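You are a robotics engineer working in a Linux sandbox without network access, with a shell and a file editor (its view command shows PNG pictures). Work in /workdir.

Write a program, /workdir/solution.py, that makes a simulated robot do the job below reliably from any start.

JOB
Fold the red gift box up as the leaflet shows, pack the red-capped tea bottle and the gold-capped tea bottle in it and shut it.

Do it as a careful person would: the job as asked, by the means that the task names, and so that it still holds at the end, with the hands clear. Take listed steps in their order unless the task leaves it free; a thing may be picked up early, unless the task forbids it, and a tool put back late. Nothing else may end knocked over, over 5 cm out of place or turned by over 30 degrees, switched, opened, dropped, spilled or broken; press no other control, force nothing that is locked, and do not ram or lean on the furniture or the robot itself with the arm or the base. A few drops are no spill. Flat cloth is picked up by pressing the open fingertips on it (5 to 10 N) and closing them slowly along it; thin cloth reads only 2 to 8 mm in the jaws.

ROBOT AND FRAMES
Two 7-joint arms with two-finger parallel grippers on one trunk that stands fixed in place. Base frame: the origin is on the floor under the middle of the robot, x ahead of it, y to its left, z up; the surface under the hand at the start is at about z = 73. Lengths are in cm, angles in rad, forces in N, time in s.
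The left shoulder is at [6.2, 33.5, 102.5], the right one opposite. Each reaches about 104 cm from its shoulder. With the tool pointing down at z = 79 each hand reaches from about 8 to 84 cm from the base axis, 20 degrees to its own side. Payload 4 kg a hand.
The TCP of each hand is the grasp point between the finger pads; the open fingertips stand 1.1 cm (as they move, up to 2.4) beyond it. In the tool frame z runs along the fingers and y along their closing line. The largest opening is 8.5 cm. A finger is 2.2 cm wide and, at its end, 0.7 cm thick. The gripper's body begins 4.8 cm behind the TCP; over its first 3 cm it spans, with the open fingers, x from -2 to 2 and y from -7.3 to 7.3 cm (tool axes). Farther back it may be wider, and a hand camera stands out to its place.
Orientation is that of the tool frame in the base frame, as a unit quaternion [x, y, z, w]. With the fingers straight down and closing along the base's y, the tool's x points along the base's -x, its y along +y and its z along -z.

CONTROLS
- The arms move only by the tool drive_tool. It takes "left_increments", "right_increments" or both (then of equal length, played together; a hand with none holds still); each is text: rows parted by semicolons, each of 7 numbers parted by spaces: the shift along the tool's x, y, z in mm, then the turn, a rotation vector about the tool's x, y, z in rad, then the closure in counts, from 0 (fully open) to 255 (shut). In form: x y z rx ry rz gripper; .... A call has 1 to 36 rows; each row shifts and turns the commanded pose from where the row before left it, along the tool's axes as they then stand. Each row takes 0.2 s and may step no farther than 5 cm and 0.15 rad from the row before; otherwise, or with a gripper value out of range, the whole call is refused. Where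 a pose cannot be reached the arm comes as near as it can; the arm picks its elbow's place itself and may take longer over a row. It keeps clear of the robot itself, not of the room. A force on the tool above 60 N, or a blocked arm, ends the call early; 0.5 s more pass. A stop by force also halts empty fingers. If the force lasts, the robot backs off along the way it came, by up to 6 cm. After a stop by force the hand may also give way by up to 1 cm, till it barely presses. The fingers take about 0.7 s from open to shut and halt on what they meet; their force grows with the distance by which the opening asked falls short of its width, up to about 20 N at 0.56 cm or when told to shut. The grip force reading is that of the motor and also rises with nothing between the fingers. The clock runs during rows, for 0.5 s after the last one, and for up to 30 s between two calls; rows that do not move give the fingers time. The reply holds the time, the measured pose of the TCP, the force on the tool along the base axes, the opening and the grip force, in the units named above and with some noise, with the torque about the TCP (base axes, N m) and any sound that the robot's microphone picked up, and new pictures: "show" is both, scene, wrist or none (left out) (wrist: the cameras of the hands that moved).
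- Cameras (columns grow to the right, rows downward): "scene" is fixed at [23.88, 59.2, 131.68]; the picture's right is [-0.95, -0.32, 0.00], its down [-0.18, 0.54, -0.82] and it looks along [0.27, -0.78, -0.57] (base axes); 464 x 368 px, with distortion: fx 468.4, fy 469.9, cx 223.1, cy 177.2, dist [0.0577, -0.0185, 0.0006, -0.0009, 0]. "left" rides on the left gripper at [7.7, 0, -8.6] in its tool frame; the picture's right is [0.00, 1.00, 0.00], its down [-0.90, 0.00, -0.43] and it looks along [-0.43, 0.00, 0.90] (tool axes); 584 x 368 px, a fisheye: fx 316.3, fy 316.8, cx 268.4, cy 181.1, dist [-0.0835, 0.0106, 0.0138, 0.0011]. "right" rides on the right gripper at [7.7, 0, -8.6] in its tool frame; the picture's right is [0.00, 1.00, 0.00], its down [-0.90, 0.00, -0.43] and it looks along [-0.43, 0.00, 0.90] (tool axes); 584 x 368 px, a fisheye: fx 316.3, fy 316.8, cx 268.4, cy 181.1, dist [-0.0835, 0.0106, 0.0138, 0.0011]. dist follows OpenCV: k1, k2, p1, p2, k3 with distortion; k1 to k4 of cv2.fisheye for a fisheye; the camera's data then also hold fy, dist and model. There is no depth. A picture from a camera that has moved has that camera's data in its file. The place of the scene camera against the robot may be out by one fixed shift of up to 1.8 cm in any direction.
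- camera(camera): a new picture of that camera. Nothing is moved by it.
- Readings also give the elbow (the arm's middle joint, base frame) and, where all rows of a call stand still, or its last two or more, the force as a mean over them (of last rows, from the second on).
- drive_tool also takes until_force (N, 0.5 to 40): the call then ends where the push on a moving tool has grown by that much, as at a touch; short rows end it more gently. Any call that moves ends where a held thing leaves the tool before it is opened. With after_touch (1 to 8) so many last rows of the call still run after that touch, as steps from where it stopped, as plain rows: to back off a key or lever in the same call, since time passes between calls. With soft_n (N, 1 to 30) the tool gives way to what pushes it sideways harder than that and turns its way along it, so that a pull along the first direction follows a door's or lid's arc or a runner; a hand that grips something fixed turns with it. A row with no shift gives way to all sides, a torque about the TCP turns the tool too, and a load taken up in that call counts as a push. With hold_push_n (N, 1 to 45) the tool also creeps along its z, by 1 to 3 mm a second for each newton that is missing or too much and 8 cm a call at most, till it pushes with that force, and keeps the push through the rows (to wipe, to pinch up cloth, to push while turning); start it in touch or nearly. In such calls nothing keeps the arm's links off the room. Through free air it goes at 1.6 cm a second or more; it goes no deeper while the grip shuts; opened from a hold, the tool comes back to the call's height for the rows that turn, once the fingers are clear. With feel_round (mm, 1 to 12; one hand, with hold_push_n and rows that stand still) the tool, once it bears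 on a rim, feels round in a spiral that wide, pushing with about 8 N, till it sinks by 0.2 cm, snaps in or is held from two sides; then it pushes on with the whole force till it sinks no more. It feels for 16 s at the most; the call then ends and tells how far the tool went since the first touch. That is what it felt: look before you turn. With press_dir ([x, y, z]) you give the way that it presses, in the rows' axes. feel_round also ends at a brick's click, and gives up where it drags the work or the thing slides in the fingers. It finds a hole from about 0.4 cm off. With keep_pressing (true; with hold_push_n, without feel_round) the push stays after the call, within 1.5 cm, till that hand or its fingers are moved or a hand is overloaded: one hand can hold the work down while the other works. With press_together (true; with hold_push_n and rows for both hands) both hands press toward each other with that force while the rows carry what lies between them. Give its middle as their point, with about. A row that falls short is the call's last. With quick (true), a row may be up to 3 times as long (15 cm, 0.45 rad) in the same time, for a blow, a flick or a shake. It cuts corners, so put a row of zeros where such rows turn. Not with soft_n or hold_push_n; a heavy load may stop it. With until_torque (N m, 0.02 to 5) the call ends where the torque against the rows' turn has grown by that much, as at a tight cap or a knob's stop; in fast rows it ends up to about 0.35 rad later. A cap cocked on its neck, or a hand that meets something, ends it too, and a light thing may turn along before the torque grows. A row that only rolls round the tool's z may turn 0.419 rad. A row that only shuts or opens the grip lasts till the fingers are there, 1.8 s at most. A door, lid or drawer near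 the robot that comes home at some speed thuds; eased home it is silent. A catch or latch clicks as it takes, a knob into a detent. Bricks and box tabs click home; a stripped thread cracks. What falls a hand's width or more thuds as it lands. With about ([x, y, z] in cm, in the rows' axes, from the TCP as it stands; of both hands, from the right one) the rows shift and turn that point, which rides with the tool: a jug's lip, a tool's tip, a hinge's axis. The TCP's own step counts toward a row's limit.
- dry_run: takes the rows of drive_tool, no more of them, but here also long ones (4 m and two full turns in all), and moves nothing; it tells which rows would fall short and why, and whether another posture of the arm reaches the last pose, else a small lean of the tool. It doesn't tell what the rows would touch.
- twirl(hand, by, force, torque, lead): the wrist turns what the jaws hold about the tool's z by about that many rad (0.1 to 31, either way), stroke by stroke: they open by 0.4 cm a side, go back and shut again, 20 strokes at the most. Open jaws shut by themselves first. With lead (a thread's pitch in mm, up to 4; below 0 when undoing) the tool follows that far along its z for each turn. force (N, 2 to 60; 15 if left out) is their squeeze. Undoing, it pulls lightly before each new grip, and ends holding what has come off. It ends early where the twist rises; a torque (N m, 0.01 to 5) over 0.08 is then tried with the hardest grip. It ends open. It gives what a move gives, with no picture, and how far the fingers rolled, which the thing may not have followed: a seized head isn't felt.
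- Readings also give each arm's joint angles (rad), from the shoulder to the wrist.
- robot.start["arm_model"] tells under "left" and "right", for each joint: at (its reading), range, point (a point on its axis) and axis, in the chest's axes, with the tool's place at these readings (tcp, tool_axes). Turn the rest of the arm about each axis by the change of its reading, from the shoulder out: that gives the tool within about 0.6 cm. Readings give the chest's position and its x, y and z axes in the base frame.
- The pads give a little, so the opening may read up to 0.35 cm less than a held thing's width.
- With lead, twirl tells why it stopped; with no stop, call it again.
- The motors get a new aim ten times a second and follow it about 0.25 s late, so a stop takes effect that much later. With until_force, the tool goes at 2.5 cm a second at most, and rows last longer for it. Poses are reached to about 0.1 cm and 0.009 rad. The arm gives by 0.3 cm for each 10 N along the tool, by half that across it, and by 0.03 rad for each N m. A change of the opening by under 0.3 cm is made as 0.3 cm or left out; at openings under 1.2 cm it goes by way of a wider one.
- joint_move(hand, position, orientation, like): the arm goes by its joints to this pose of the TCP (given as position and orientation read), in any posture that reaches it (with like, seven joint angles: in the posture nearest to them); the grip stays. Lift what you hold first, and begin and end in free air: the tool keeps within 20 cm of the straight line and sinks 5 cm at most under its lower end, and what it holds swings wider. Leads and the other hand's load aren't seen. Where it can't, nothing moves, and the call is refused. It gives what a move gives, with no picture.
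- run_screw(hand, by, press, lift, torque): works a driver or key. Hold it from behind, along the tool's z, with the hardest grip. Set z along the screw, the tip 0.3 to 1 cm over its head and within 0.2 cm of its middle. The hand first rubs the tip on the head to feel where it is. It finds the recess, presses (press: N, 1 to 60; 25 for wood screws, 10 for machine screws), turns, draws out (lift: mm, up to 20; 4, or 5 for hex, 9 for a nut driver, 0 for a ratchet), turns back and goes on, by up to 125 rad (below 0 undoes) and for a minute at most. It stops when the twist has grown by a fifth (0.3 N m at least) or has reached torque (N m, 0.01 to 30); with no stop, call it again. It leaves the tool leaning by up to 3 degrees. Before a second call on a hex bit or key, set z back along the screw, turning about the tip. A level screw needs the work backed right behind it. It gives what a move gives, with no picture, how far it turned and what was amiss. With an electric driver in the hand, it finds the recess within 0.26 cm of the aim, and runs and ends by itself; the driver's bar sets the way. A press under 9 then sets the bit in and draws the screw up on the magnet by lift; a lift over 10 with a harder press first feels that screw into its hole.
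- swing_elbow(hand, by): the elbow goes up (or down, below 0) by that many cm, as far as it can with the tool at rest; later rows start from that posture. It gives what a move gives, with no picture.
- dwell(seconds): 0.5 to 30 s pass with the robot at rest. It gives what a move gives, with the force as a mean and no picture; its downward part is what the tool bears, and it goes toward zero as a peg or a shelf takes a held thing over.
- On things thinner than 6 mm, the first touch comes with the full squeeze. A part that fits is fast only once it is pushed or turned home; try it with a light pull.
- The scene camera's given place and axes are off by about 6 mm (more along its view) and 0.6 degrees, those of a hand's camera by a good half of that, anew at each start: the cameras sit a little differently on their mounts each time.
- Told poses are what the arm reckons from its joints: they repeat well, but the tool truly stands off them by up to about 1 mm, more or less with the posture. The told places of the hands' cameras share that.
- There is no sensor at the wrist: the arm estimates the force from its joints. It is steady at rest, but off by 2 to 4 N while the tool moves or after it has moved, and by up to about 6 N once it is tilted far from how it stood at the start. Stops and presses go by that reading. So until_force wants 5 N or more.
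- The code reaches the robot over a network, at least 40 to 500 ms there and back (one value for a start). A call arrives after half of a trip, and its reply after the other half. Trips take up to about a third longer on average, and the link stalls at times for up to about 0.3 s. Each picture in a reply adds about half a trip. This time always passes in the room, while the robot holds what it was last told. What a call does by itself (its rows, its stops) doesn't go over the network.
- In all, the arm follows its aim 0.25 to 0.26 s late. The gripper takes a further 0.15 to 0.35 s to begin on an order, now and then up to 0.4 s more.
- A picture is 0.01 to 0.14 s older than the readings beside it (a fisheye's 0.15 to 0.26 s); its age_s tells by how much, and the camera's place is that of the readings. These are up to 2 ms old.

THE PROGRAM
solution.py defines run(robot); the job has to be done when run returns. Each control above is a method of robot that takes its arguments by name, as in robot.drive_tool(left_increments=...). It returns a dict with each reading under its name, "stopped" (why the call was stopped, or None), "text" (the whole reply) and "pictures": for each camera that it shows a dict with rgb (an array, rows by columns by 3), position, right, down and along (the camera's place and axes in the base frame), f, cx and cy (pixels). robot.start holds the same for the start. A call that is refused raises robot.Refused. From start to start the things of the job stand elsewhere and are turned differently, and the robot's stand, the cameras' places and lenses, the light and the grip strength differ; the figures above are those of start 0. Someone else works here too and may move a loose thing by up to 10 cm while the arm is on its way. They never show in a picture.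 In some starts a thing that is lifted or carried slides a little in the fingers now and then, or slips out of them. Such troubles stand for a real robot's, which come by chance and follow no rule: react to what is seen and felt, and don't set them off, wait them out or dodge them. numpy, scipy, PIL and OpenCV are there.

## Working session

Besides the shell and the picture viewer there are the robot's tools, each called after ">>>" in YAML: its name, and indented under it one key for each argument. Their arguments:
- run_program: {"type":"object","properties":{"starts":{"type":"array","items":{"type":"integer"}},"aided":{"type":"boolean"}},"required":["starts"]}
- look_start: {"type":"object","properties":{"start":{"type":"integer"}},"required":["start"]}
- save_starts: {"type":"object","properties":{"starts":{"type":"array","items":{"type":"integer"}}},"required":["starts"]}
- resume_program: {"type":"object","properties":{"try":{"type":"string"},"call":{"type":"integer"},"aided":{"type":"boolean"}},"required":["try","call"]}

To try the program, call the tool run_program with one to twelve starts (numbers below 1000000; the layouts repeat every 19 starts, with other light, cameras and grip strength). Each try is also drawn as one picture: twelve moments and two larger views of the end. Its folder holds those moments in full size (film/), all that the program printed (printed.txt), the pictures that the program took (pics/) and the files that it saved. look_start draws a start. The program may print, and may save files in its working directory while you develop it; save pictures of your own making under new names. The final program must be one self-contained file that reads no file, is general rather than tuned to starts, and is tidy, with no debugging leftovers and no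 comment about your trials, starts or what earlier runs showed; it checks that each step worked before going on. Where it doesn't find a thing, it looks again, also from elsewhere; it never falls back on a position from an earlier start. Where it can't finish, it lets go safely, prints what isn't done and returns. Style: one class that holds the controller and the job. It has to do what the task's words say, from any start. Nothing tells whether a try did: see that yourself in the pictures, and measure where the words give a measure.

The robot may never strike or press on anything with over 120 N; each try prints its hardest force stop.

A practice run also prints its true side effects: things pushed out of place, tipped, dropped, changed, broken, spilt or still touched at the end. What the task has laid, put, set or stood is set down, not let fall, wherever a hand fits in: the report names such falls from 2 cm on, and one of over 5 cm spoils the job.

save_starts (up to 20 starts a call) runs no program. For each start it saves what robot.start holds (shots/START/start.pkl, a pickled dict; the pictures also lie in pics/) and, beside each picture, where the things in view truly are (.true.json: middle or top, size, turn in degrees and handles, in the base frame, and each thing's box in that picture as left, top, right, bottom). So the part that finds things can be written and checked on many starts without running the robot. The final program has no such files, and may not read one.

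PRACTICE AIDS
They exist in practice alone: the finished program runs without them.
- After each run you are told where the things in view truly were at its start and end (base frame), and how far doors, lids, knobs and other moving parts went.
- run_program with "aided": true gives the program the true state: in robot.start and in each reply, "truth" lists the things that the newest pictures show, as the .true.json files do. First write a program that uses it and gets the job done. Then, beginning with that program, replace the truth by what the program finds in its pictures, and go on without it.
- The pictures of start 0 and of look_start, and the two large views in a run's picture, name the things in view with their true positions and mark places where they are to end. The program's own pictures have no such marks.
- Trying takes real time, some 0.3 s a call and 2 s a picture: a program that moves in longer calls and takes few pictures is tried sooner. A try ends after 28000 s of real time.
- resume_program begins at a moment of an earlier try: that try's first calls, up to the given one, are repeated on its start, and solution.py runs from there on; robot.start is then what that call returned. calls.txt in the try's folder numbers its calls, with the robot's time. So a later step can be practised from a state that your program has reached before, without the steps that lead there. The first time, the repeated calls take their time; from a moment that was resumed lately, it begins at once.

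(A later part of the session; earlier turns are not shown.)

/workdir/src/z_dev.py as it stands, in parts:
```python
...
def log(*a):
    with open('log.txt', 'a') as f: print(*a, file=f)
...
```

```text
start 12: the program ran to its end; ended at 1184 s after 428 calls; force stops 0; side effects: none; picture: runs/058_start12/film.png
truly, at the start (base frame, cm): red gift box middle [41.5, 5.2, 73.1], turned -87.0 degrees; red-capped tea bottle middle [52.2, 29.7, 80.3], turned 90.0 degrees; red gift box inside top [41.9, 5.2, 73.3], turned -87.0 degrees; gold-capped tea bottle middle [59.8, -26.5, 80.3], turned 177.0 degrees; red bottle cap middle [52.2, 29.7, 87.2], turned 90.0 degrees; gold bottle cap middle [59.8, -26.5, 87.2], turned 177.0 degrees; red gift box right back ear middle [52.0, -6.7, 73.1], turned to 0.0 degrees (shut 90.0, open 0.0); red gift box right wall top middle [42.3, -11.5, 73.1], turned to 0.0 degrees (shut 90.0, open 0.0); red gift box right inner wall middle [42.5, -15.1, 73.1], turned to 0.0 degrees (shut 90.0, open 0.0); red gift box right outer wall middle [42.1, -7.8, 73.1], turned to 0.0 degrees (shut 90.0, open 0.0); red gift box right lid wing middle [62.1, -4.9, 73.1], turned to 0.0 degrees (shut 90.0, open 0.0); red gift box left back ear middle [50.8, 17.9, 73.1], turned to 0.0 degrees (shut 90.0, open 0.0); red gift box left inner wall middle [40.5, 25.4, 73.1], turned to 0.0 degrees (shut 90.0, open 0.0); red gift box back wall middle [51.5, 5.6, 73.1], turned to -0.0 degrees (shut 90.0, open 0.0); red gift box left lid wing middle [61.0, 17.1, 73.1], turned to 0.0 degrees (shut 90.0, open 0.0); red gift box left wall top middle [40.7, 21.8, 73.1], turned to 0.0 degrees (shut 90.0, open 0.0)
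truly, at the end (base frame, cm): red gift box left wall top middle [54.3, 4.1, 79.9], turned to 80.3 degrees (shut 90.0, open 0.0); red gift box right wall top middle [46.7, -12.9, 79.9], turned to 87.2 degrees (shut 90.0, open 0.0); red gift box lid middle [50.6, -4.4, 79.6], turned to 91.4 degrees (shut 90.0, open 0.0); red gift box left lid wing middle [54.0, 3.2, 77.1], turned to 92.4 degrees (shut 90.0, open 0.0); red gift box left inner wall middle [54.2, 3.8, 76.7], turned to 99.0 degrees (shut 90.0, open 0.0); red gift box left outer wall middle [54.5, 4.4, 76.5], turned to 89.7 degrees (shut 90.0, open 0.0); red gift box front wall middle [44.4, -1.7, 76.5], turned to 89.3 degrees (shut 90.0, open 0.0); red gift box tuck flap middle [44.7, -1.8, 76.4], turned to 88.2 degrees (shut 90.0, open 0.0); red gift box right lid wing middle [47.2, -12.1, 77.1], turned to 92.8 degrees (shut 90.0, open 0.0); red gift box right outer wall middle [46.6, -13.2, 76.5], turned to 89.6 degrees (shut 90.0, open 0.0); red gift box right inner wall middle [46.9, -12.6, 76.6], turned to 92.1 degrees (shut 90.0, open 0.0); red gift box back wall middle [56.6, -7.1, 76.5], turned to 90.6 degrees (shut 90.0, open 0.0)
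truly, parts that move: red gift box right back ear turns from 90 (shut) to 0 (open) degrees: 0 at the start, -0.2 to 149.4 on the way, 89.6 at the end; red gift box right wall top turns from 90 (shut) to 0 (open) degrees: 0 at the start, 0 to 93.3 on the way, 87.2 at the end; red gift box right inner wall turns from 90 (shut) to 0 (open) degrees: 0 at the start, 0 to 154.7 on the way, 92.1 at the end; red gift box right outer wall turns from 90 (shut) to 0 (open) degrees: 0 at the start, 0 to 90.5 on the way, 89.6 at the end; red gift box right lid wing turns from 90 (shut) to 0 (open) degrees: 0 at the start, 0 to 158.9 on the way, 92.8 at the end; red gift box left back ear turns from 90 (shut) to 0 (open) degrees: 0 at the start, -0.1 to 151.3 on the way, 89.6 at the end; red gift box left inner wall turns from 90 (shut) to 0 (open) degrees: 0 at the start, 0 to 154.7 on the way, 99 at the end; red gift box back wall turns from 90 (shut) to 0 (open) degrees: -0 at the start, -0 to 134.2 on the way, 90.6 at the end
While trying to shut the lid: the tuck stands on the front wall.
While trying to shut the lid: the tuck stands on the front wall.

start 13: the program ran to its end; ended at 1112 s after 404 calls; force stops 0; side effects: none; picture: runs/058_start13/film.png
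truly, at the start (base frame, cm): red gift box middle [51.6, -1.8, 73.1], turned -124.0 degrees; red-capped tea bottle middle [73.8, 23.2, 80.3], turned -74.0 degrees; red gift box inside top [51.9, -2.0, 73.3], turned -124.0 degrees; gold-capped tea bottle middle [68.3, -30.6, 80.3], turned 96.0 degrees; red bottle cap middle [73.8, 23.2, 87.2], turned -74.0 degrees; red gift box left front ear middle [50.2, 14.0, 73.1], turned to -0.0 degrees (shut 90.0, open 0.0); red gift box left wall top middle [60.9, 12.1, 73.1], turned to 0.0 degrees (shut 90.0, open 0.0); red gift box left inner wall middle [62.9, 15.1, 73.1], turned to 0.0 degrees (shut 90.0, open 0.0); red gift box left outer wall middle [58.8, 9.0, 73.1], turned to 0.0 degrees (shut 90.0, open 0.0); red gift box front wall middle [43.3, 3.8, 73.1], turned to 0.0 degrees (shut 90.0, open 0.0); red gift box left back ear middle [66.7, 3.0, 73.1], turned to 0.0 degrees (shut 90.0, open 0.0); red gift box back wall middle [60.0, -7.4, 73.1], turned to -0.0 degrees (shut 90.0, open 0.0); red gift box right front ear middle [36.5, -6.5, 73.1], turned to -0.0 degrees (shut 90.0, open 0.0); red tasting sign middle [47.0, 57.0, 77.4], turned -90.0 degrees; red gift box right outer wall middle [44.4, -12.6, 73.1], turned to 0.0 degrees (shut 90.0, open 0.0); ice tube middle [56.0, 56.5, 76.3], turned -90.0 degrees
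truly, at the end (base frame, cm): red gift box left wall top middle [52.2, 7.1, 79.9], turned to 83.9 degrees (shut 90.0, open 0.0); red gift box right wall top middle [46.8, -10.7, 79.9], turned to 87.8 degrees (shut 90.0, open 0.0); red gift box left lid wing middle [51.9, 6.2, 77.1], turned to 94.0 degrees (shut 90.0, open 0.0); red gift box left outer wall middle [52.3, 7.4, 76.5], turned to 89.6 degrees (shut 90.0, open 0.0); red gift box left inner wall middle [52.1, 6.8, 76.6], turned to 95.5 degrees (shut 90.0, open 0.0); red gift box lid middle [49.5, -1.8, 79.6], turned to 91.1 degrees (shut 90.0, open 0.0); red gift box right lid wing middle [47.1, -9.8, 77.1], turned to 93.1 degrees (shut 90.0, open 0.0); red gift box right outer wall middle [46.7, -11.0, 76.5], turned to 89.6 degrees (shut 90.0, open 0.0); red gift box right inner wall middle [46.9, -10.4, 76.6], turned to 91.6 degrees (shut 90.0, open 0.0); red gift box front wall middle [43.1, 0.1, 76.5], turned to 89.4 degrees (shut 90.0, open 0.0); red gift box tuck flap middle [43.3, 0.1, 76.4], turned to 88.5 degrees (shut 90.0, open 0.0); red gift box back wall middle [55.9, -3.7, 76.5], turned to 90.9 degrees (shut 90.0, open 0.0)
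truly, parts that move: red gift box left front ear turns from 90 (shut) to 0 (open) degrees: -0 at the start, -0 to 151.2 on the way, 89.6 at the end; red gift box left wall top turns from 90 (shut) to 0 (open) degrees: 0 at the start, 0 to 85.4 on the way, 83.9 at the end; red gift box left inner wall turns from 90 (shut) to 0 (open) degrees: 0 at the start, 0 to 154.6 on the way, 95.5 at the end; red gift box left outer wall turns from 90 (shut) to 0 (open) degrees: 0 at the start, 0 to 90.5 on the way, 89.6 at the end; red gift box front wall turns from 90 (shut) to 0 (open) degrees: 0 at the start, 0 to 132.6 on the way, 89.4 at the end; red gift box left back ear turns from 90 (shut) to 0 (open) degrees: 0 at the start, -0.1 to 151.8 on the way, 89.6 at the end; red gift box back wall turns from 90 (shut) to 0 (open) degrees: -0 at the start, -0.2 to 134.2 on the way, 90.9 at the end; red gift box right front ear turns from 90 (shut) to 0 (open) degrees: -0 at the start, -0 to 147.5 on the way, 89.6 at the end

start 15: the program ran to its end; ended at 1197 s after 461 calls; force stops 1, the hardest at 60 N; side effects: none; picture: runs/058_start15/film.png
truly, at the start (base frame, cm): red gift box middle [49.3, -1.0, 73.1], turned -120.0 degrees; red-capped tea bottle middle [52.1, 32.2, 80.3], turned 71.0 degrees; red gift box inside top [49.7, -1.2, 73.3], turned -120.0 degrees; gold-capped tea bottle middle [56.6, -32.2, 80.3], turned 78.0 degrees; gold bottle cap middle [56.6, -32.2, 87.2], turned 78.0 degrees; red bottle cap middle [52.1, 32.2, 87.2], turned 71.0 degrees; red gift box left front ear middle [47.0, 14.6, 73.1], turned to -0.0 degrees (shut 90.0, open 0.0); red gift box left wall top middle [57.8, 13.4, 73.1], turned to 0.0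 degrees (shut 90.0, open 0.0); red gift box left outer wall middle [55.9, 10.2, 73.1], turned to 0.0 degrees (shut 90.0, open 0.0); red gift box left inner wall middle [59.6, 16.5, 73.1], turned to 0.0 degrees (shut 90.0, open 0.0); red gift box front wall middle [40.7, 4.1, 73.1], turned to 0.0 degrees (shut 90.0, open 0.0); red gift box left back ear middle [64.1, 4.6, 73.1], turned to 0.0 degrees (shut 90.0, open 0.0); red gift box right back ear middle [51.7, -16.7, 73.1], turned to 0.0 degrees (shut 90.0, open 0.0); red gift box right inner wall middle [39.1, -18.5, 73.1], turned to 0.0 degrees (shut 90.0, open 0.0); red gift box right wall top middle [40.9, -15.4, 73.1], turned to 0.0 degrees (shut 90.0, open 0.0); red gift box right lid wing middle [61.1, -20.7, 73.1], turned to 0.0 degrees (shut 90.0, open 0.0)
truly, at the end (base frame, cm): red gift box middle [46.9, -4.2, 73.1], turned -80.0 degrees; red-capped tea bottle middle [44.1, -4.9, 76.1], turned 9.0 degrees; red gift box tuck flap middle [40.5, -5.4, 88.7], turned to 28.4 degrees (shut 90.0, open 0.0); red gift box right lid wing middle [48.2, -12.5, 82.1], turned to 92.6 degrees (shut 90.0, open 0.0); red gift box left lid wing middle [45.3, 4.0, 82.1], turned to 92.5 degrees (shut 90.0, open 0.0); red gift box left wall top middle [45.3, 4.9, 79.9], turned to 79.4 degrees (shut 90.0, open 0.0); red gift box right wall top middle [48.5, -13.4, 79.8], turned to 90.4 degrees (shut 90.0, open 0.0); red gift box lid middle [48.4, -4.0, 84.0], turned to 50.0 degrees (shut 90.0, open 0.0); red gift box left outer wall middle [45.2, 5.3, 76.5], turned to 89.7 degrees (shut 90.0, open 0.0); red gift box right outer wall middle [48.6, -13.7, 76.5], turned to 89.6 degrees (shut 90.0, open 0.0); red bottle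 cap middle [42.9, 1.8, 76.0], turned 9.0 degrees; red gift box front wall middle [40.3, -5.4, 76.5], turned to 90.3 degrees (shut 90.0, open 0.0); red gift box back wall middle [53.4, -3.1, 76.5], turned to 90.8 degrees (shut 90.0, open 0.0)
truly, parts that move: red gift box left front ear turns from 90 (shut) to 0 (open) degrees: -0 at the start, -0 to 151.9 on the way, 89.6 at the end; red gift box left wall top turns from 90 (shut) to 0 (open) degrees: 0 at the start, 0 to 81.2 on the way, 79.4 at the end; red gift box left outer wall turns from 90 (shut) to 0 (open) degrees: 0 at the start, 0 to 90.5 on the way, 89.7 at the end; red gift box left inner wall turns from 90 (shut) to 0 (open) degrees: 0 at the start, 0 to 154.6 on the way, 99.9 at the end; red gift box front wall turns from 90 (shut) to 0 (open) degrees: 0 at the start, 0 to 132.2 on the way, 90.3 at the end; red gift box left back ear turns from 90 (shut) to 0 (open) degrees: 0 at the start, -0.5 to 150.8 on the way, 89.6 at the end; red gift box right back ear turns from 90 (shut) to 0 (open) degrees: 0 at the start, -0.5 to 149.7 on the way, 89.6 at the end; red gift box right inner wall turns from 90 (shut) to 0 (open) degrees: 0 at the start, 0 to 154.7 on the way, 89 at the end
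While trying to lock the left end: stopped in row 4 (left hand): the force on the tool passed its limit at 60 N (the readings are from after the stop); the commanded pose is now the measured one.
FAILED could not shut the lid

start 16: the program ran to its end; ended at 1020 s after 393 calls; force stops 0; side effects: none; picture: runs/058_start16/film.png
truly, at the start (base frame, cm): red gift box middle [40.5, -5.6, 73.1], turned -78.0 degrees; red-capped tea bottle middle [35.8, 27.6, 80.3], turned 14.0 degrees; red gift box inside top [40.9, -5.5, 73.3], turned -78.0 degrees; gold-capped tea bottle middle [52.8, -43.7, 80.3], turned 90.0 degrees; gold bottle cap middle [52.8, -43.7, 87.2], turned 90.0 degrees; red bottle cap middle [35.8, 27.6, 87.2], turned 14.0 degrees; red gift box right inner wall middle [44.7, -25.5, 73.1], turned to 0.0 degrees (shut 90.0, open 0.0); red gift box left back ear middle [47.7, 8.5, 73.1], turned to 0.0 degrees (shut 90.0, open 0.0); red gift box left wall top middle [37.1, 10.7, 73.1], turned to 0.0 degrees (shut 90.0, open 0.0); red gift box left outer wall middle [37.9, 7.1, 73.1], turned to 0.0 degrees (shut 90.0, open 0.0); red gift box left inner wall middle [36.4, 14.3, 73.1], turned to 0.0 degrees (shut 90.0, open 0.0); red gift box right wall top middle [43.9, -22.0, 73.1], turned to 0.0 degrees (shut 90.0, open 0.0); red gift box right outer wall middle [43.2, -18.3, 73.1], turned to 0.0 degrees (shut 90.0, open 0.0); red gift box left lid wing middle [57.9, 9.3, 73.1], turned to 0.0 degrees (shut 90.0, open 0.0); red gift box right front ear middle [33.3, -19.7, 73.1], turned to -0.0 degrees (shut 90.0, open 0.0); red gift box back wall middle [50.4, -3.6, 73.1], turned to -0.0 degrees (shut 90.0, open 0.0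)
truly, at the end (base frame, cm): red gift box left wall top middle [51.4, 7.7, 79.9], turned to 86.9 degrees (shut 90.0, open 0.0); red gift box right wall top middle [47.2, -10.5, 79.9], turned to 86.0 degrees (shut 90.0, open 0.0); red gift box left lid wing middle [51.2, 6.7, 77.1], turned to 92.6 degrees (shut 90.0, open 0.0); red gift box left outer wall middle [51.5, 8.0, 76.5], turned to 89.6 degrees (shut 90.0, open 0.0); red gift box left inner wall middle [51.3, 7.3, 76.6], turned to 92.5 degrees (shut 90.0, open 0.0); red gift box lid middle [49.3, -1.4, 79.6], turned to 91.0 degrees (shut 90.0, open 0.0); red gift box right lid wing middle [47.4, -9.6, 77.1], turned to 92.2 degrees (shut 90.0, open 0.0); red gift box right outer wall middle [47.1, -10.8, 76.5], turned to 89.6 degrees (shut 90.0, open 0.0); red gift box right inner wall middle [47.3, -10.1, 76.6], turned to 93.4 degrees (shut 90.0, open 0.0); red gift box front wall middle [42.7, 0.1, 76.5], turned to 89.4 degrees (shut 90.0, open 0.0); red gift box tuck flap middle [43.0, 0.0, 76.4], turned to 88.6 degrees (shut 90.0, open 0.0); red gift box back wall middle [55.8, -2.9, 76.5], turned to 91.0 degrees (shut 90.0, open 0.0); gift box leaflet middle [84.3, -6.4, 86.3], turned -89.0 degrees
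truly, parts that move: red gift box right inner wall turns from 90 (shut) to 0 (open) degrees: 0 at the start, 0 to 154.7 on the way, 93.4 at the end; red gift box left back ear turns from 90 (shut) to 0 (open) degrees: 0 at the start, -0.5 to 151 on the way, 89.6 at the end; red gift box left wall top turns from 90 (shut) to 0 (open) degrees: 0 at the start, 0 to 88.2 on the way, 86.9 at the end; red gift box left outer wall turns from 90 (shut) to 0 (open) degrees: 0 at the start, 0 to 90.5 on the way, 89.6 at the end; red gift box left inner wall turns from 90 (shut) to 0 (open) degrees: 0 at the start, 0 to 154.6 on the way, 92.5 at the end; red gift box right wall top turns from 90 (shut) to 0 (open) degrees: 0 at the start, 0 to 87.8 on the way, 86 at the end; red gift box right outer wall turns from 90 (shut) to 0 (open) degrees: 0 at the start, 0 to 90.5 on the way, 89.6 at the end; red gift box left lid wing turns from 90 (shut) to 0 (open) degrees: 0 at the start, 0 to 158.5 on the way, 92.6 at the end

start 17: the program ran to its end; ended at 1130 s after 400 calls; force stops 0; side effects: none; picture: runs/058_start17/film.png
truly, at the start (base frame, cm): red gift box middle [42.8, -6.0, 73.1], turned -62.0 degrees; red-capped tea bottle middle [42.8, 32.6, 80.3], turned -109.0 degrees; red gift box inside top [43.2, -5.8, 73.3], turned -62.0 degrees; gold-capped tea bottle middle [54.8, -36.3, 80.3], turned 125.0 degrees; red bottle cap middle [42.8, 32.6, 87.2], turned -109.0 degrees; gold bottle cap middle [54.8, -36.3, 87.2], turned 125.0 degrees; red gift box left lid wing middle [55.3, 13.2, 73.1], turned to 0.0 degrees (shut 90.0, open 0.0); red gift box left back ear middle [45.7, 9.5, 73.1], turned to 0.0 degrees (shut 90.0, open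 0.0); red gift box lid middle [60.4, 3.4, 73.1], turned to -0.0 degrees (shut 90.0, open 0.0); red gift box back wall middle [51.7, -1.2, 73.1], turned to -0.0 degrees (shut 90.0, open 0.0); red gift box tuck flap middle [68.8, 7.9, 73.1], turned to -0.0 degrees (shut 90.0, open 0.0); red gift box left outer wall middle [36.7, 5.5, 73.1], turned to 0.0 degrees (shut 90.0, open 0.0); red gift box left wall top middle [34.9, 8.7, 73.1], turned to 0.0 degrees (shut 90.0, open 0.0); red gift box left inner wall middle [33.2, 11.9, 73.1], turned to 0.0 degrees (shut 90.0, open 0.0); red gift box right wall top middle [50.7, -20.7, 73.1], turned to 0.0 degrees (shut 90.0, open 0.0); red gift box right inner wall middle [52.4, -23.9, 73.1], turned to 0.0 degrees (shut 90.0, open 0.0)
truly, at the end (base frame, cm): red gift box left wall top middle [51.2, 8.7, 79.9], turned to 85.3 degrees (shut 90.0, open 0.0); red gift box right wall top middle [49.5, -9.9, 79.9], turned to 88.0 degrees (shut 90.0, open 0.0); red gift box left lid wing middle [51.1, 7.7, 77.1], turned to 93.9 degrees (shut 90.0, open 0.0); red gift box left outer wall middle [51.2, 9.0, 76.5], turned to 89.6 degrees (shut 90.0, open 0.0); red gift box left inner wall middle [51.2, 8.3, 76.6], turned to 94.0 degrees (shut 90.0, open 0.0); red gift box right lid wing middle [49.5, -8.9, 77.1], turned to 93.3 degrees (shut 90.0, open 0.0); red gift box right outer wall middle [49.4, -10.2, 76.5], turned to 89.6 degrees (shut 90.0, open 0.0); red gift box right inner wall middle [49.5, -9.5, 76.6], turned to 91.4 degrees (shut 90.0, open 0.0); red gift box lid middle [50.3, -0.6, 79.6], turned to 90.9 degrees (shut 90.0, open 0.0); red gift box front wall middle [43.6, 0.1, 76.5], turned to 89.2 degrees (shut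 90.0, open 0.0); red gift box tuck flap middle [43.9, 0.0, 76.4], turned to 88.7 degrees (shut 90.0, open 0.0); red gift box back wall middle [56.9, -1.2, 76.5], turned to 91.1 degrees (shut 90.0, open 0.0)
truly, parts that move: red gift box left lid wing turns from 90 (shut) to 0 (open) degrees: 0 at the start, 0 to 159.9 on the way, 93.9 at the end; red gift box left back ear turns from 90 (shut) to 0 (open) degrees: 0 at the start, -1.1 to 152.5 on the way, 89.6 at the end; red gift box lid turns from 90 (shut) to 0 (open) degrees: -0 at the start, -107.3 to 90.9 on the way, 90.9 at the end; red gift box back wall turns from 90 (shut) to 0 (open) degrees: -0 at the start, -0 to 135.1 on the way, 91.1 at the end; red gift box tuck flap turns from 90 (shut) to 0 (open) degrees: -0 at the start, -0 to 141.5 on the way, 88.7 at the end; red gift box left outer wall turns from 90 (shut) to 0 (open) degrees: 0 at the start, 0 to 90.5 on the way, 89.6 at the end; red gift box left wall top turns from 90 (shut) to 0 (open) degrees: 0 at the start, 0 to 86.6 on the way, 85.3 at the end; red gift box left inner wall turns from 90 (shut) to 0 (open) degrees: 0 at the start, 0 to 152.2 on the way, 94 at the end

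start 18: the program ran to its end; ended at 1136 s after 447 calls; force stops 0; side effects: none; picture: runs/058_start18/film.png
truly, at the start (base frame, cm): red gift box middle [43.7, 0.8, 73.1], turned -102.0 degrees; red-capped tea bottle middle [46.2, 36.8, 80.3], turned 89.0 degrees; red gift box inside top [44.1, 0.7, 73.3], turned -102.0 degrees; gold-capped tea bottle middle [38.7, -36.0, 80.3], turned 55.0 degrees; red bottle cap middle [46.2, 36.8, 87.2], turned 89.0 degrees; gold bottle cap middle [38.7, -36.0, 87.2], turned 55.0 degrees; red gift box left inner wall middle [47.8, 20.7, 73.1], turned to 0.0 degrees (shut 90.0, open 0.0); red gift box left wall top middle [47.1, 17.1, 73.1], turned to 0.0 degrees (shut 90.0, open 0.0); red gift box left outer wall middle [46.3, 13.5, 73.1], turned to 0.0 degrees (shut 90.0, open 0.0); red gift box left back ear middle [55.9, 10.8, 73.1], turned to 0.0 degrees (shut 90.0, open 0.0); red gift box left front ear middle [36.5, 14.8, 73.1], turned to -0.0 degrees (shut 90.0, open 0.0); red gift box left lid wing middle [65.6, 7.5, 73.1], turned to 0.0 degrees (shut 90.0, open 0.0); red gift box back wall middle [53.6, -1.3, 73.1], turned to -0.0 degrees (shut 90.0, open 0.0); red gift box right inner wall middle [39.6, -19.1, 73.1], turned to 0.0 degrees (shut 90.0, open 0.0); red gift box right back ear middle [50.9, -13.3, 73.1], turned to 0.0 degrees (shut 90.0, open 0.0); red gift box front wall middle [33.9, 2.8, 73.1], turned to 0.0 degrees (shut 90.0, open 0.0)
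truly, at the end (base frame, cm): red gift box middle [50.7, -1.5, 73.1], turned -109.0 degrees; red-capped tea bottle middle [47.3, -0.8, 76.1], turned 165.0 degrees; gold-capped tea bottle middle [53.0, -2.4, 76.1], turned -16.0 degrees; red gift box tuck flap middle [44.6, 0.5, 88.2], turned to 41.0 degrees (shut 90.0, open 0.0); red gift box left lid wing middle [53.2, 6.5, 82.2], turned to 92.2 degrees (shut 90.0, open 0.0); red gift box right lid wing middle [47.9, -9.4, 82.2], turned to 93.3 degrees (shut 90.0, open 0.0); red gift box left wall top middle [53.7, 7.3, 79.9], turned to 86.8 degrees (shut 90.0, open 0.0); red gift box lid middle [52.1, -2.0, 84.0], turned to 49.0 degrees (shut 90.0, open 0.0); red gift box right wall top middle [47.7, -10.4, 79.9], turned to 87.7 degrees (shut 90.0, open 0.0); red bottle cap middle [49.2, 5.8, 76.0], turned 165.0 degrees; red gift box left outer wall middle [53.8, 7.6, 76.5], turned to 89.6 degrees (shut 90.0, open 0.0); red gift box right outer wall middle [47.6, -10.7, 76.5], turned to 89.6 degrees (shut 90.0, open 0.0); red gift box right inner wall middle [47.8, -10.0, 76.6], turned to 91.7 degrees (shut 90.0, open 0.0); red gift box front wall middle [44.4, 0.6, 76.5], turned to 90.8 degrees (shut 90.0, open 0.0); red gift box back wall middle [57.0, -3.7, 76.5], turned to 91.1 degrees (shut 90.0, open 0.0)
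truly, parts that move: red gift box left inner wall turns from 90 (shut) to 0 (open) degrees: 0 at the start, 0 to 154.7 on the way, 92.6 at the end; red gift box left wall top turns from 90 (shut) to 0 (open) degrees: 0 at the start, 0 to 88.8 on the way, 86.8 at the end; red gift box left outer wall turns from 90 (shut) to 0 (open) degrees: 0 at the start, -0.1 to 90.5 on the way, 89.6 at the end; red gift box left back ear turns from 90 (shut) to 0 (open) degrees: 0 at the start, -0.5 to 150.8 on the way, 89.6 at the end; red gift box left front ear turns from 90 (shut) to 0 (open) degrees: -0 at the start, -0 to 152.8 on the way, 89.6 at the end; red gift box left lid wing turns from 90 (shut) to 0 (open) degrees: 0 at the start, 0 to 159 on the way, 92.2 at the end; red gift box back wall turns from 90 (shut) to 0 (open) degrees: -0 at the start, -0 to 134.6 on the way, 91.1 at the end; red gift box right inner wall turns from 90 (shut) to 0 (open) degrees: 0 at the start, 0 to 153.4 on the way, 91.7 at the end
While trying to shut the lid: the tuck stands on the front wall.
While trying to shut the lid: the tuck stands on the front wall.
While trying to shut the lid: the tuck stands on the front wall.
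FAILED could not shut the lid
```

```bash
cd /workdir; cat > dev/sum.py <<'E'
import sys,glob,re,collections
for d in sorted(glob.glob('/workdir/runs/%s*'%sys.argv[1]),key=lambda d:int(d.split('start')[-1])):
    L=open(d+'/log.txt').read().split('\n'); st=collections.Counter(); last=None; st2={}
    for l in L:
        m=re.match(r'\[(\d+) (\d+)s\] (\w+):(\d+)',l)
        if m: st[m[3]]+=1; last=m
        for k,v in re.findall(r'(\w+)=(-?\d+)\b',l.split('|')[-1]): st2[k]=v
    short=[(L[i-1].split(']')[0][1:].split()[0],L[i-1].split('] ')[1].split()[0],re.sub(r' \(1 is at the shoulder\)| at its end|row \d+: ','',l.split('(',1)[1])[:60]) for i,l in enumerate(L) if 'out of reach' in l and '] ' in L[i-1]]
    print(d.split('/')[-1],L[0][:14] if 'TUCK' in L[0]+L[1] else '',last[1],'calls',last[2]+'s','prise',st['prise']//6,'latch',st['latch_wall'],'lid',st2.get('lid'),'tuck',st2.get('tuck'),'tops',st2.get('Ltop'),st2.get('Rtop'),'short',len(short),short[:3])
    for l in open(d+'/printed.txt').read().split('\n')[:6]:
        if l: print('      ',l[:200])
E
python3 dev/sum.py 058
```

```text
058_start0 TUCK_TOP 130 385 calls 1055s prise 6 latch 21 lid 91 tuck 88 tops 81 86 short 0 []
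       While trying to bring the lid over: stopped in row 23 (left hand): the force on the tool passed its limit at 60 N (the readings are from after the stop); the commanded pose is now the measured one.
058_start1 TUCK_TOP 137 387 calls 1105s prise 6 latch 27 lid 91 tuck 89 tops 85 84 short 0 []
058_start3 TUCK_TOP 130 448 calls 1297s prise 6 latch 37 lid 49 tuck 38 tops 80 86 short 0 []
       While trying to shut the lid: the tuck stands on the front wall.
       FAILED could not shut the lid
058_start4 TUCK_TOP 137 416 calls 1079s prise 6 latch 39 lid 91 tuck 88 tops 86 89 short 0 []
       While trying to shut the lid: the tuck stands on the front wall.
058_start6 TUCK_TOP 130 454 calls 1164s prise 6 latch 38 lid 91 tuck 88 tops 86 89 short 0 []
       While trying to shut the lid: the tuck stands on the front wall.
       While trying to shut the lid: the tuck stands on the front wall.
       While trying to shut the lid: the tuck stands on the front wall.
058_start7 TUCK_TOP 137 413 calls 1068s prise 7 latch 26 lid 91 tuck 89 tops 90 91 short 0 []
058_start12 TUCK_TOP 130 428 calls 1184s prise 6 latch 36 lid 91 tuck 88 tops 81 88 short 0 []
       While trying to shut the lid: the tuck stands on the front wall.
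       While trying to shut the lid: the tuck stands on the front wall.
058_start13 TUCK_TOP 137 404 calls 1112s prise 6 latch 45 lid 91 tuck 88 tops 85 88 short 0 []
058_start15 TUCK_TOP 130 461 calls 1197s prise 6 latch 28 lid 50 tuck 28 tops 80 91 short 0 []
       While trying to lock the left end: stopped in row 4 (left hand): the force on the tool passed its limit at 60 N (the readings are from after the stop); the commanded pose is now the measured one.
       FAILED could not shut the lid
058_start16 TUCK_TOP 137 393 calls 1020s prise 6 latch 32 lid 91 tuck 89 tops 88 86 short 0 []
058_start17 TUCK_TOP 144 400 calls 1129s prise 7 latch 21 lid 91 tuck 89 tops 86 89 short 0 []
058_start18 TUCK_TOP 130 447 calls 1136s prise 6 latch 39 lid 49 tuck 41 tops 87 88 short 0 []
       While trying to shut the lid: the tuck stands on the front wall.
       While trying to shut the lid: the tuck stands on the front wall.
       While trying to shut the lid: the tuck stands on the front wall.
       FAILED could not shut the lid
```

```bash
cd /workdir; c() { cut -c1-${1:-150}; }; for n in 3 4 1; do echo "== $n"; grep "bring_lid_over\|shut_lid" runs/058_start$n/log.txt | head -22 | c; done; echo == 0; grep -B3 -A5 "passed its limit" runs/058_start0/log.txt | c 170; echo == 15; grep -B7 -A3 "passed its limit" runs/058_start15/log.txt | c 170
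```

```text
== 3
[368 1078s] bring_lid_over:662 L(-10.2 -4.5 8.4) F(-0 1 -0) R(2.5 22.1 9.8) F(1 0 -2) | 
[369 1080s] bring_lid_over:663 L(-10.1 -4.5 6.8) F(-0 -2 17) | 
[370 1086s] bring_lid_over:664 R(3.9 -0.3 15.9) F(4 3 3) | @50.2,-1.8,-105 gol@53.6,-2.5,76.1 t90 lid=39 red@47.6,-1.1,76.1 t90 tuck=16
[371 1088s] bring_lid_over:665 L(-20.0 -9.1 15.0) F(-0 0 1) | @49.9,-1.9,-104 Rtop=88 bwall=91 gol@53.3,-2.5,76.1 t90 red@47.2,-1.3,76.1 t90 tuck=32
[372 1089s] bring_lid_over:666 R(3.5 -1.6 14.6) F(1 1 -1) | lid=45
[373 1094s] bring_lid_over:667 | 
[374 1097s] bring_lid_over:668 R(3.4 8.9 26.4) F(-1 -1 -2) | lid=9
[380 1113s] shut_lid:681 R(3.5 -2.1 13.9) F(-1 3 -1) | lid=54
[381 1115s] shut_lid:682 L(-4.5 -8.1 19.6) F(-1 1 -0) | 
[382 1121s] shut_lid:683 L(-4.5 -6.0 9.7) F(-1 -2 2) | @50.1,-1.9,-104 lid=58 tuck=106
[383 1123s] shut_lid:685 L(-4.5 -6.0 9.5) F(-2 -2 1) R(3.4 -2.5 13.3) F(-1 1 1) | @50.2,-1.9,-105 gol@53.5,-2.6,76.1 t90 red@47.4,-1.3,76.1 t90
[384 1124s] shut_lid:685 L(-4.5 -5.9 9.1) F(-1 -1 1) R(3.4 -2.8 12.8) F(-1 2 -1) | @50.4,-2.0,-106 lid=62 tuck=102
[385 1126s] shut_lid:685 L(-4.5 -6.0 9.1) F(-2 -2 1) R(3.4 -2.9 12.5) F(-2 4 4) | 
[386 1127s] shut_lid:685 L(-4.5 -6.2 9.0) F(-1 -1 2) R(3.4 -3.0 12.4) F(1 4 12) | fwall=86 lid=64 tuck=97
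[387 1129s] shut_lid:685 L(-4.5 -6.4 9.0) F(-1 0 2) R(3.4 -3.0 12.4) F(4 7 21) | fwall=84 tuck=95
[388 1134s] shut_lid:686 L(-22.0 -10.0 26.0) F(-0 0 1) | 
[389 1136s] shut_lid:687 R(3.5 -2.9 12.2) F(1 1 1) | Rin=93 Rtop=86 fwall=89 tuck=52
[396 1156s] shut_lid:681 R(3.5 -2.2 13.9) F(0 0 -0) | lid=54
[397 1159s] shut_lid:682 L(-4.4 -9.5 17.7) F(-1 0 -1) | 
[398 1163s] shut_lid:683 L(-4.5 -6.0 9.8) F(-1 -1 2) | @50.5,-2.0,-107 gol@53.7,-2.8,76.1 t90 lid=57 red@47.7,-1.3,76.1 t90 tuck=104
[399 1165s] shut_lid:685 L(-4.5 -6.0 9.5) F(-1 -2 1) R(3.4 -2.5 13.4) F(-1 2 0) | 
[400 1166s] shut_lid:685 L(-4.5 -5.9 9.2) F(-3 -1 1) R(3.5 -2.9 12.9) F(0 1 0) | @50.8,-2.1,-108 lid=62 tuck=102
== 4
[372 975s] bring_lid_over:662 L(-10.2 -4.5 8.5) F(1 2 -2) R(2.5 21.8 10.5) F(1 -0 0) | 
[373 977s] bring_lid_over:663 L(-10.1 -4.4 6.8) F(-1 -3 15) | 
[374 982s] bring_lid_over:664 R(3.9 -0.1 16.0) F(6 4 5) | @50.2,-1.4,-108 Ltop=86 gol@53.2,-2.3,76.1 t90 lid=38 red@46.9,-0.2,76.1 t90 tuck=33
[375 984s] bring_lid_over:665 L(-20.0 -9.1 15.0) F(0 2 -3) | @50.3,-1.4,-109 bwall=91 gol@53.3,-2.5,76.1 t90 tuck=39
[376 985s] bring_lid_over:666 R(3.5 -1.6 14.6) F(0 -0 0) | lid=46
[377 990s] bring_lid_over:667 | 
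[378 993s] bring_lid_over:668 R(3.4 8.9 26.4) F(-1 -3 -2) | lid=8
[384 1006s] shut_lid:681 R(3.5 -2.2 13.8) F(1 1 -1) | lid=55
[385 1008s] shut_lid:682 L(-4.5 -8.7 19.0) F(-1 1 -4) | 
[386 1013s] shut_lid:683 L(-4.5 -6.0 9.8) F(-0 -2 -2) | lid=58 red@47.1,-0.2,76.1 t90 tuck=108
[387 1014s] shut_lid:685 L(-4.5 -6.0 9.6) F(-0 -2 -2) R(3.5 -2.6 13.3) F(1 -0 -2) | 
[388 1016s] shut_lid:685 L(-4.5 -6.0 9.2) F(-0 -2 -3) R(3.5 -2.9 12.8) F(0 1 -0) | @50.7,-1.6,-111 gol@53.5,-2.6,76.1 t90 lid=62 tuck=104
[389 1017s] shut_lid:685 L(-4.5 -6.0 9.1) F(1 -1 -1) R(3.5 -3.0 12.6) F(1 4 5) | red@47.3,-0.2,76.1 t90 tuck=102
[390 1018s] shut_lid:685 L(-4.5 -6.2 9.0) F(-0 -0 0) R(3.5 -3.1 12.4) F(4 5 13) | fwall=86 lid=64 tuck=99
[391 1020s] shut_lid:685 L(-4.5 -6.5 9.0) F(-1 1 -4) R(3.5 -3.2 12.4) F(7 6 22) | fwall=84 tuck=96
[392 1023s] shut_lid:686 L(-22.0 -10.1 26.0) F(1 1 -3) | 
[393 1025s] shut_lid:687 R(3.5 -3.0 12.3) F(2 0 0) | fwall=89 tuck=55
[400 1042s] shut_lid:681 R(3.5 -2.2 13.9) F(0 -1 -0) | lid=54
[401 1045s] shut_lid:682 L(-4.5 -9.7 17.4) F(-3 2 -2) | 
[402 1049s] shut_lid:683 L(-4.6 -6.0 9.7) F(-0 -2 -2) | @50.7,-1.6,-112 lid=58 tuck=108
[403 1050s] shut_lid:685 L(-4.6 -5.9 9.6) F(-0 -2 -2) R(3.5 -2.5 13.4) F(-0 -1 0) | 
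[404 1052s] shut_lid:685 L(-4.5 -6.0 9.2) F(-0 -2 -2) R(3.5 -2.9 12.8) F(0 -0 1) | @50.9,-1.7,-113 gol@53.6,-2.8,76.1 t90 lid=62 red@47.5,-0.2,76.1 t9
== 1
[359 1024s] bring_lid_over:662 L(-10.2 -4.5 8.5) F(1 -0 1) R(2.6 22.0 10.3) F(-0 1 0) | 
[360 1026s] bring_lid_over:663 L(-10.1 -4.5 6.8) F(-1 -4 18) | 
[361 1032s] bring_lid_over:664 R(3.9 -0.2 16.3) F(5 4 6) | @49.7,-0.6,-102 gol@53.1,-1.7,76.1 t90 lid=33 red@46.7,0.0,76.1 t90 tuck=40
[362 1034s] bring_lid_over:665 L(-20.0 -9.0 15.1) F(1 0 1) | @49.3,-0.8,-101 Rtop=84 bwall=91 gol@52.7,-1.8,76.1 t90 red@46.2,-0.4,76.1 t90 tuck=49
[363 1035s] bring_lid_over:666 R(3.6 -1.6 14.7) F(-2 -0 2) | lid=42
[364 1040s] bring_lid_over:667 | 
[365 1042s] bring_lid_over:668 R(3.5 8.9 26.5) F(-0 2 0) | lid=8
[371 1058s] shut_lid:681 R(3.6 -2.2 14.0) F(-2 1 -0) | lid=54
[372 1060s] shut_lid:682 L(-4.5 -9.3 18.0) F(1 -1 0) | 
[373 1065s] shut_lid:683 L(-4.5 -6.0 9.8) F(1 -4 4) J4=2.34 | lid=57 tuck=110
[374 1067s] shut_lid:685 L(-4.6 -5.9 9.5) F(-0 -4 3) J4=2.34 R(3.5 -2.5 13.4) F(-0 3 0) | 
[375 1068s] shut_lid:685 L(-4.6 -6.0 9.2) F(-0 -3 2) J4=2.35 R(3.4 -2.9 12.9) F(-1 3 -0) | @49.5,-0.8,-102 lid=61
[376 1070s] shut_lid:685 L(-4.5 -6.0 9.0) F(-0 -3 1) J4=2.35 R(3.4 -3.2 12.4) F(-2 3 0) | @49.6,-0.9,-103 gol@52.9,-1.9,76.1 t90 lid=64 red@46.4,-0.3,
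[377 1072s] shut_lid:685 L(-4.6 -6.1 9.0) F(1 -0 1) J4=2.35 R(3.5 -3.6 11.7) F(-1 1 0) | lid=67 tuck=103
[378 1073s] shut_lid:685 L(-4.6 -6.4 8.9) F(2 0 1) J4=2.37 R(3.5 -3.8 11.2) F(-0 2 2) | lid=70
[379 1079s] shut_lid:686 L(-22.0 -9.9 26.0) F(0 0 -0) | 
[380 1082s] shut_lid:687 R(3.4 -4.6 8.1) F(-2 -0 2) | lid=84 tuck=95
[381 1084s] shut_lid:690 R(3.5 -4.6 6.6) F(-0 -1 5) | lid=91 tuck=89
[382 1090s] shut_lid:691 | 
[383 1094s] shut_lid:692 R(3.5 -4.6 21.2) F(-1 3 1) | 
== 0
[360 991s] bring_lid_over:662 L(-10.3 -4.5 8.5) F(-1 -1 -1) R(2.5 21.9 10.4) F(2 -2 1) | 
[361 993s] bring_lid_over:663 L(-10.2 -4.5 6.8) F(-3 -4 16) | 
[362 998s] bring_lid_over:664 R(4.0 0.6 16.6) F(1 1 -0) | @49.2,-1.4,-106 gol@52.5,-2.1,76.1 t90 lid=31 red@46.9,-0.8,76.1 t90 tuck=45
   ! stopped in row 23 (left hand): the force on the tool passed its limit at 60 N (the readings are from after the stop); the commanded pose is now the measured one
[363 1003s] withdraw:276 L(-11.1 -4.6 26.7) F(-1 -0 -1) R(4.7 0.5 36.5) F(1 -1 0) | lid=8 tuck=48
[364 1006s] rise:252 L(-17.3 -4.7 31.6) F(1 -0 -0) R(17.6 3.0 32.5) F(-1 -1 0) | 
[365 1007s] straighten:259 L(-17.2 -4.8 31.5) F(1 -0 -1) | 
[366 1008s] straighten:259 R(17.6 3.1 32.4) F(-0 -0 -1) | 
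[367 1009s] take:294 L(-17.2 -4.8 31.5) F(1 -0 -0) R(17.6 3.1 32.4) F(-0 -0 -0) | 
== 15
[298 792s] roll_wall:601 L(-9.3 0.5 3.2) F(-5 -7 23) o0.91 J5=-2.86 | Lin=121 Ltop=59
[299 794s] latch_wall:611 L(-9.1 0.4 2.3) F(0 -4 9) o1.82 | Ltop=50
[300 796s] latch_wall:612 L(-9.2 0.4 2.2) F(0 -4 10) o1.06 | Lin=122 Ltop=55
[301 797s] latch_wall:614 L(-9.3 0.4 2.2) F(-1 -8 30) o0.99 | Lin=120 Ltop=58
[302 799s] latch_wall:614 L(-9.3 0.4 2.1) F(-3 -10 41) o1.03 | Lin=110 Ltop=69
[303 801s] latch_wall:614 L(-9.3 0.4 2.0) F(-4 -12 51) o1.03 | 
[304 802s] latch_wall:614 L(-9.4 0.5 2.0) F(-1 -0 9) o0.95 | @50.6,-0.7,-89 Lin=113 Ltop=66
   ! stopped in row 4 (left hand): the force on the tool passed its limit at 60 N (the readings are from after the stop); the commanded pose is now the measured one
[305 807s] withdraw:276 L(-9.3 -1.7 21.4) F(-0 -0 -0) o3.50 R(10.3 0.2 26.7) F(-1 -1 -1) | @48.4,-2.6,-68 t43 Lbear=88 Lfear=88 Lin=84 Lout=52 Ltop=34
[306 811s] rise:252 L(-17.7 -4.6 31.4) F(-0 1 -2) J5=-2.90 R(17.5 2.6 32.3) F(-0 1 -2) | 
[307 819s] straighten:259 L(-17.6 -4.3 31.6) F(-1 -0 -2) | 
```

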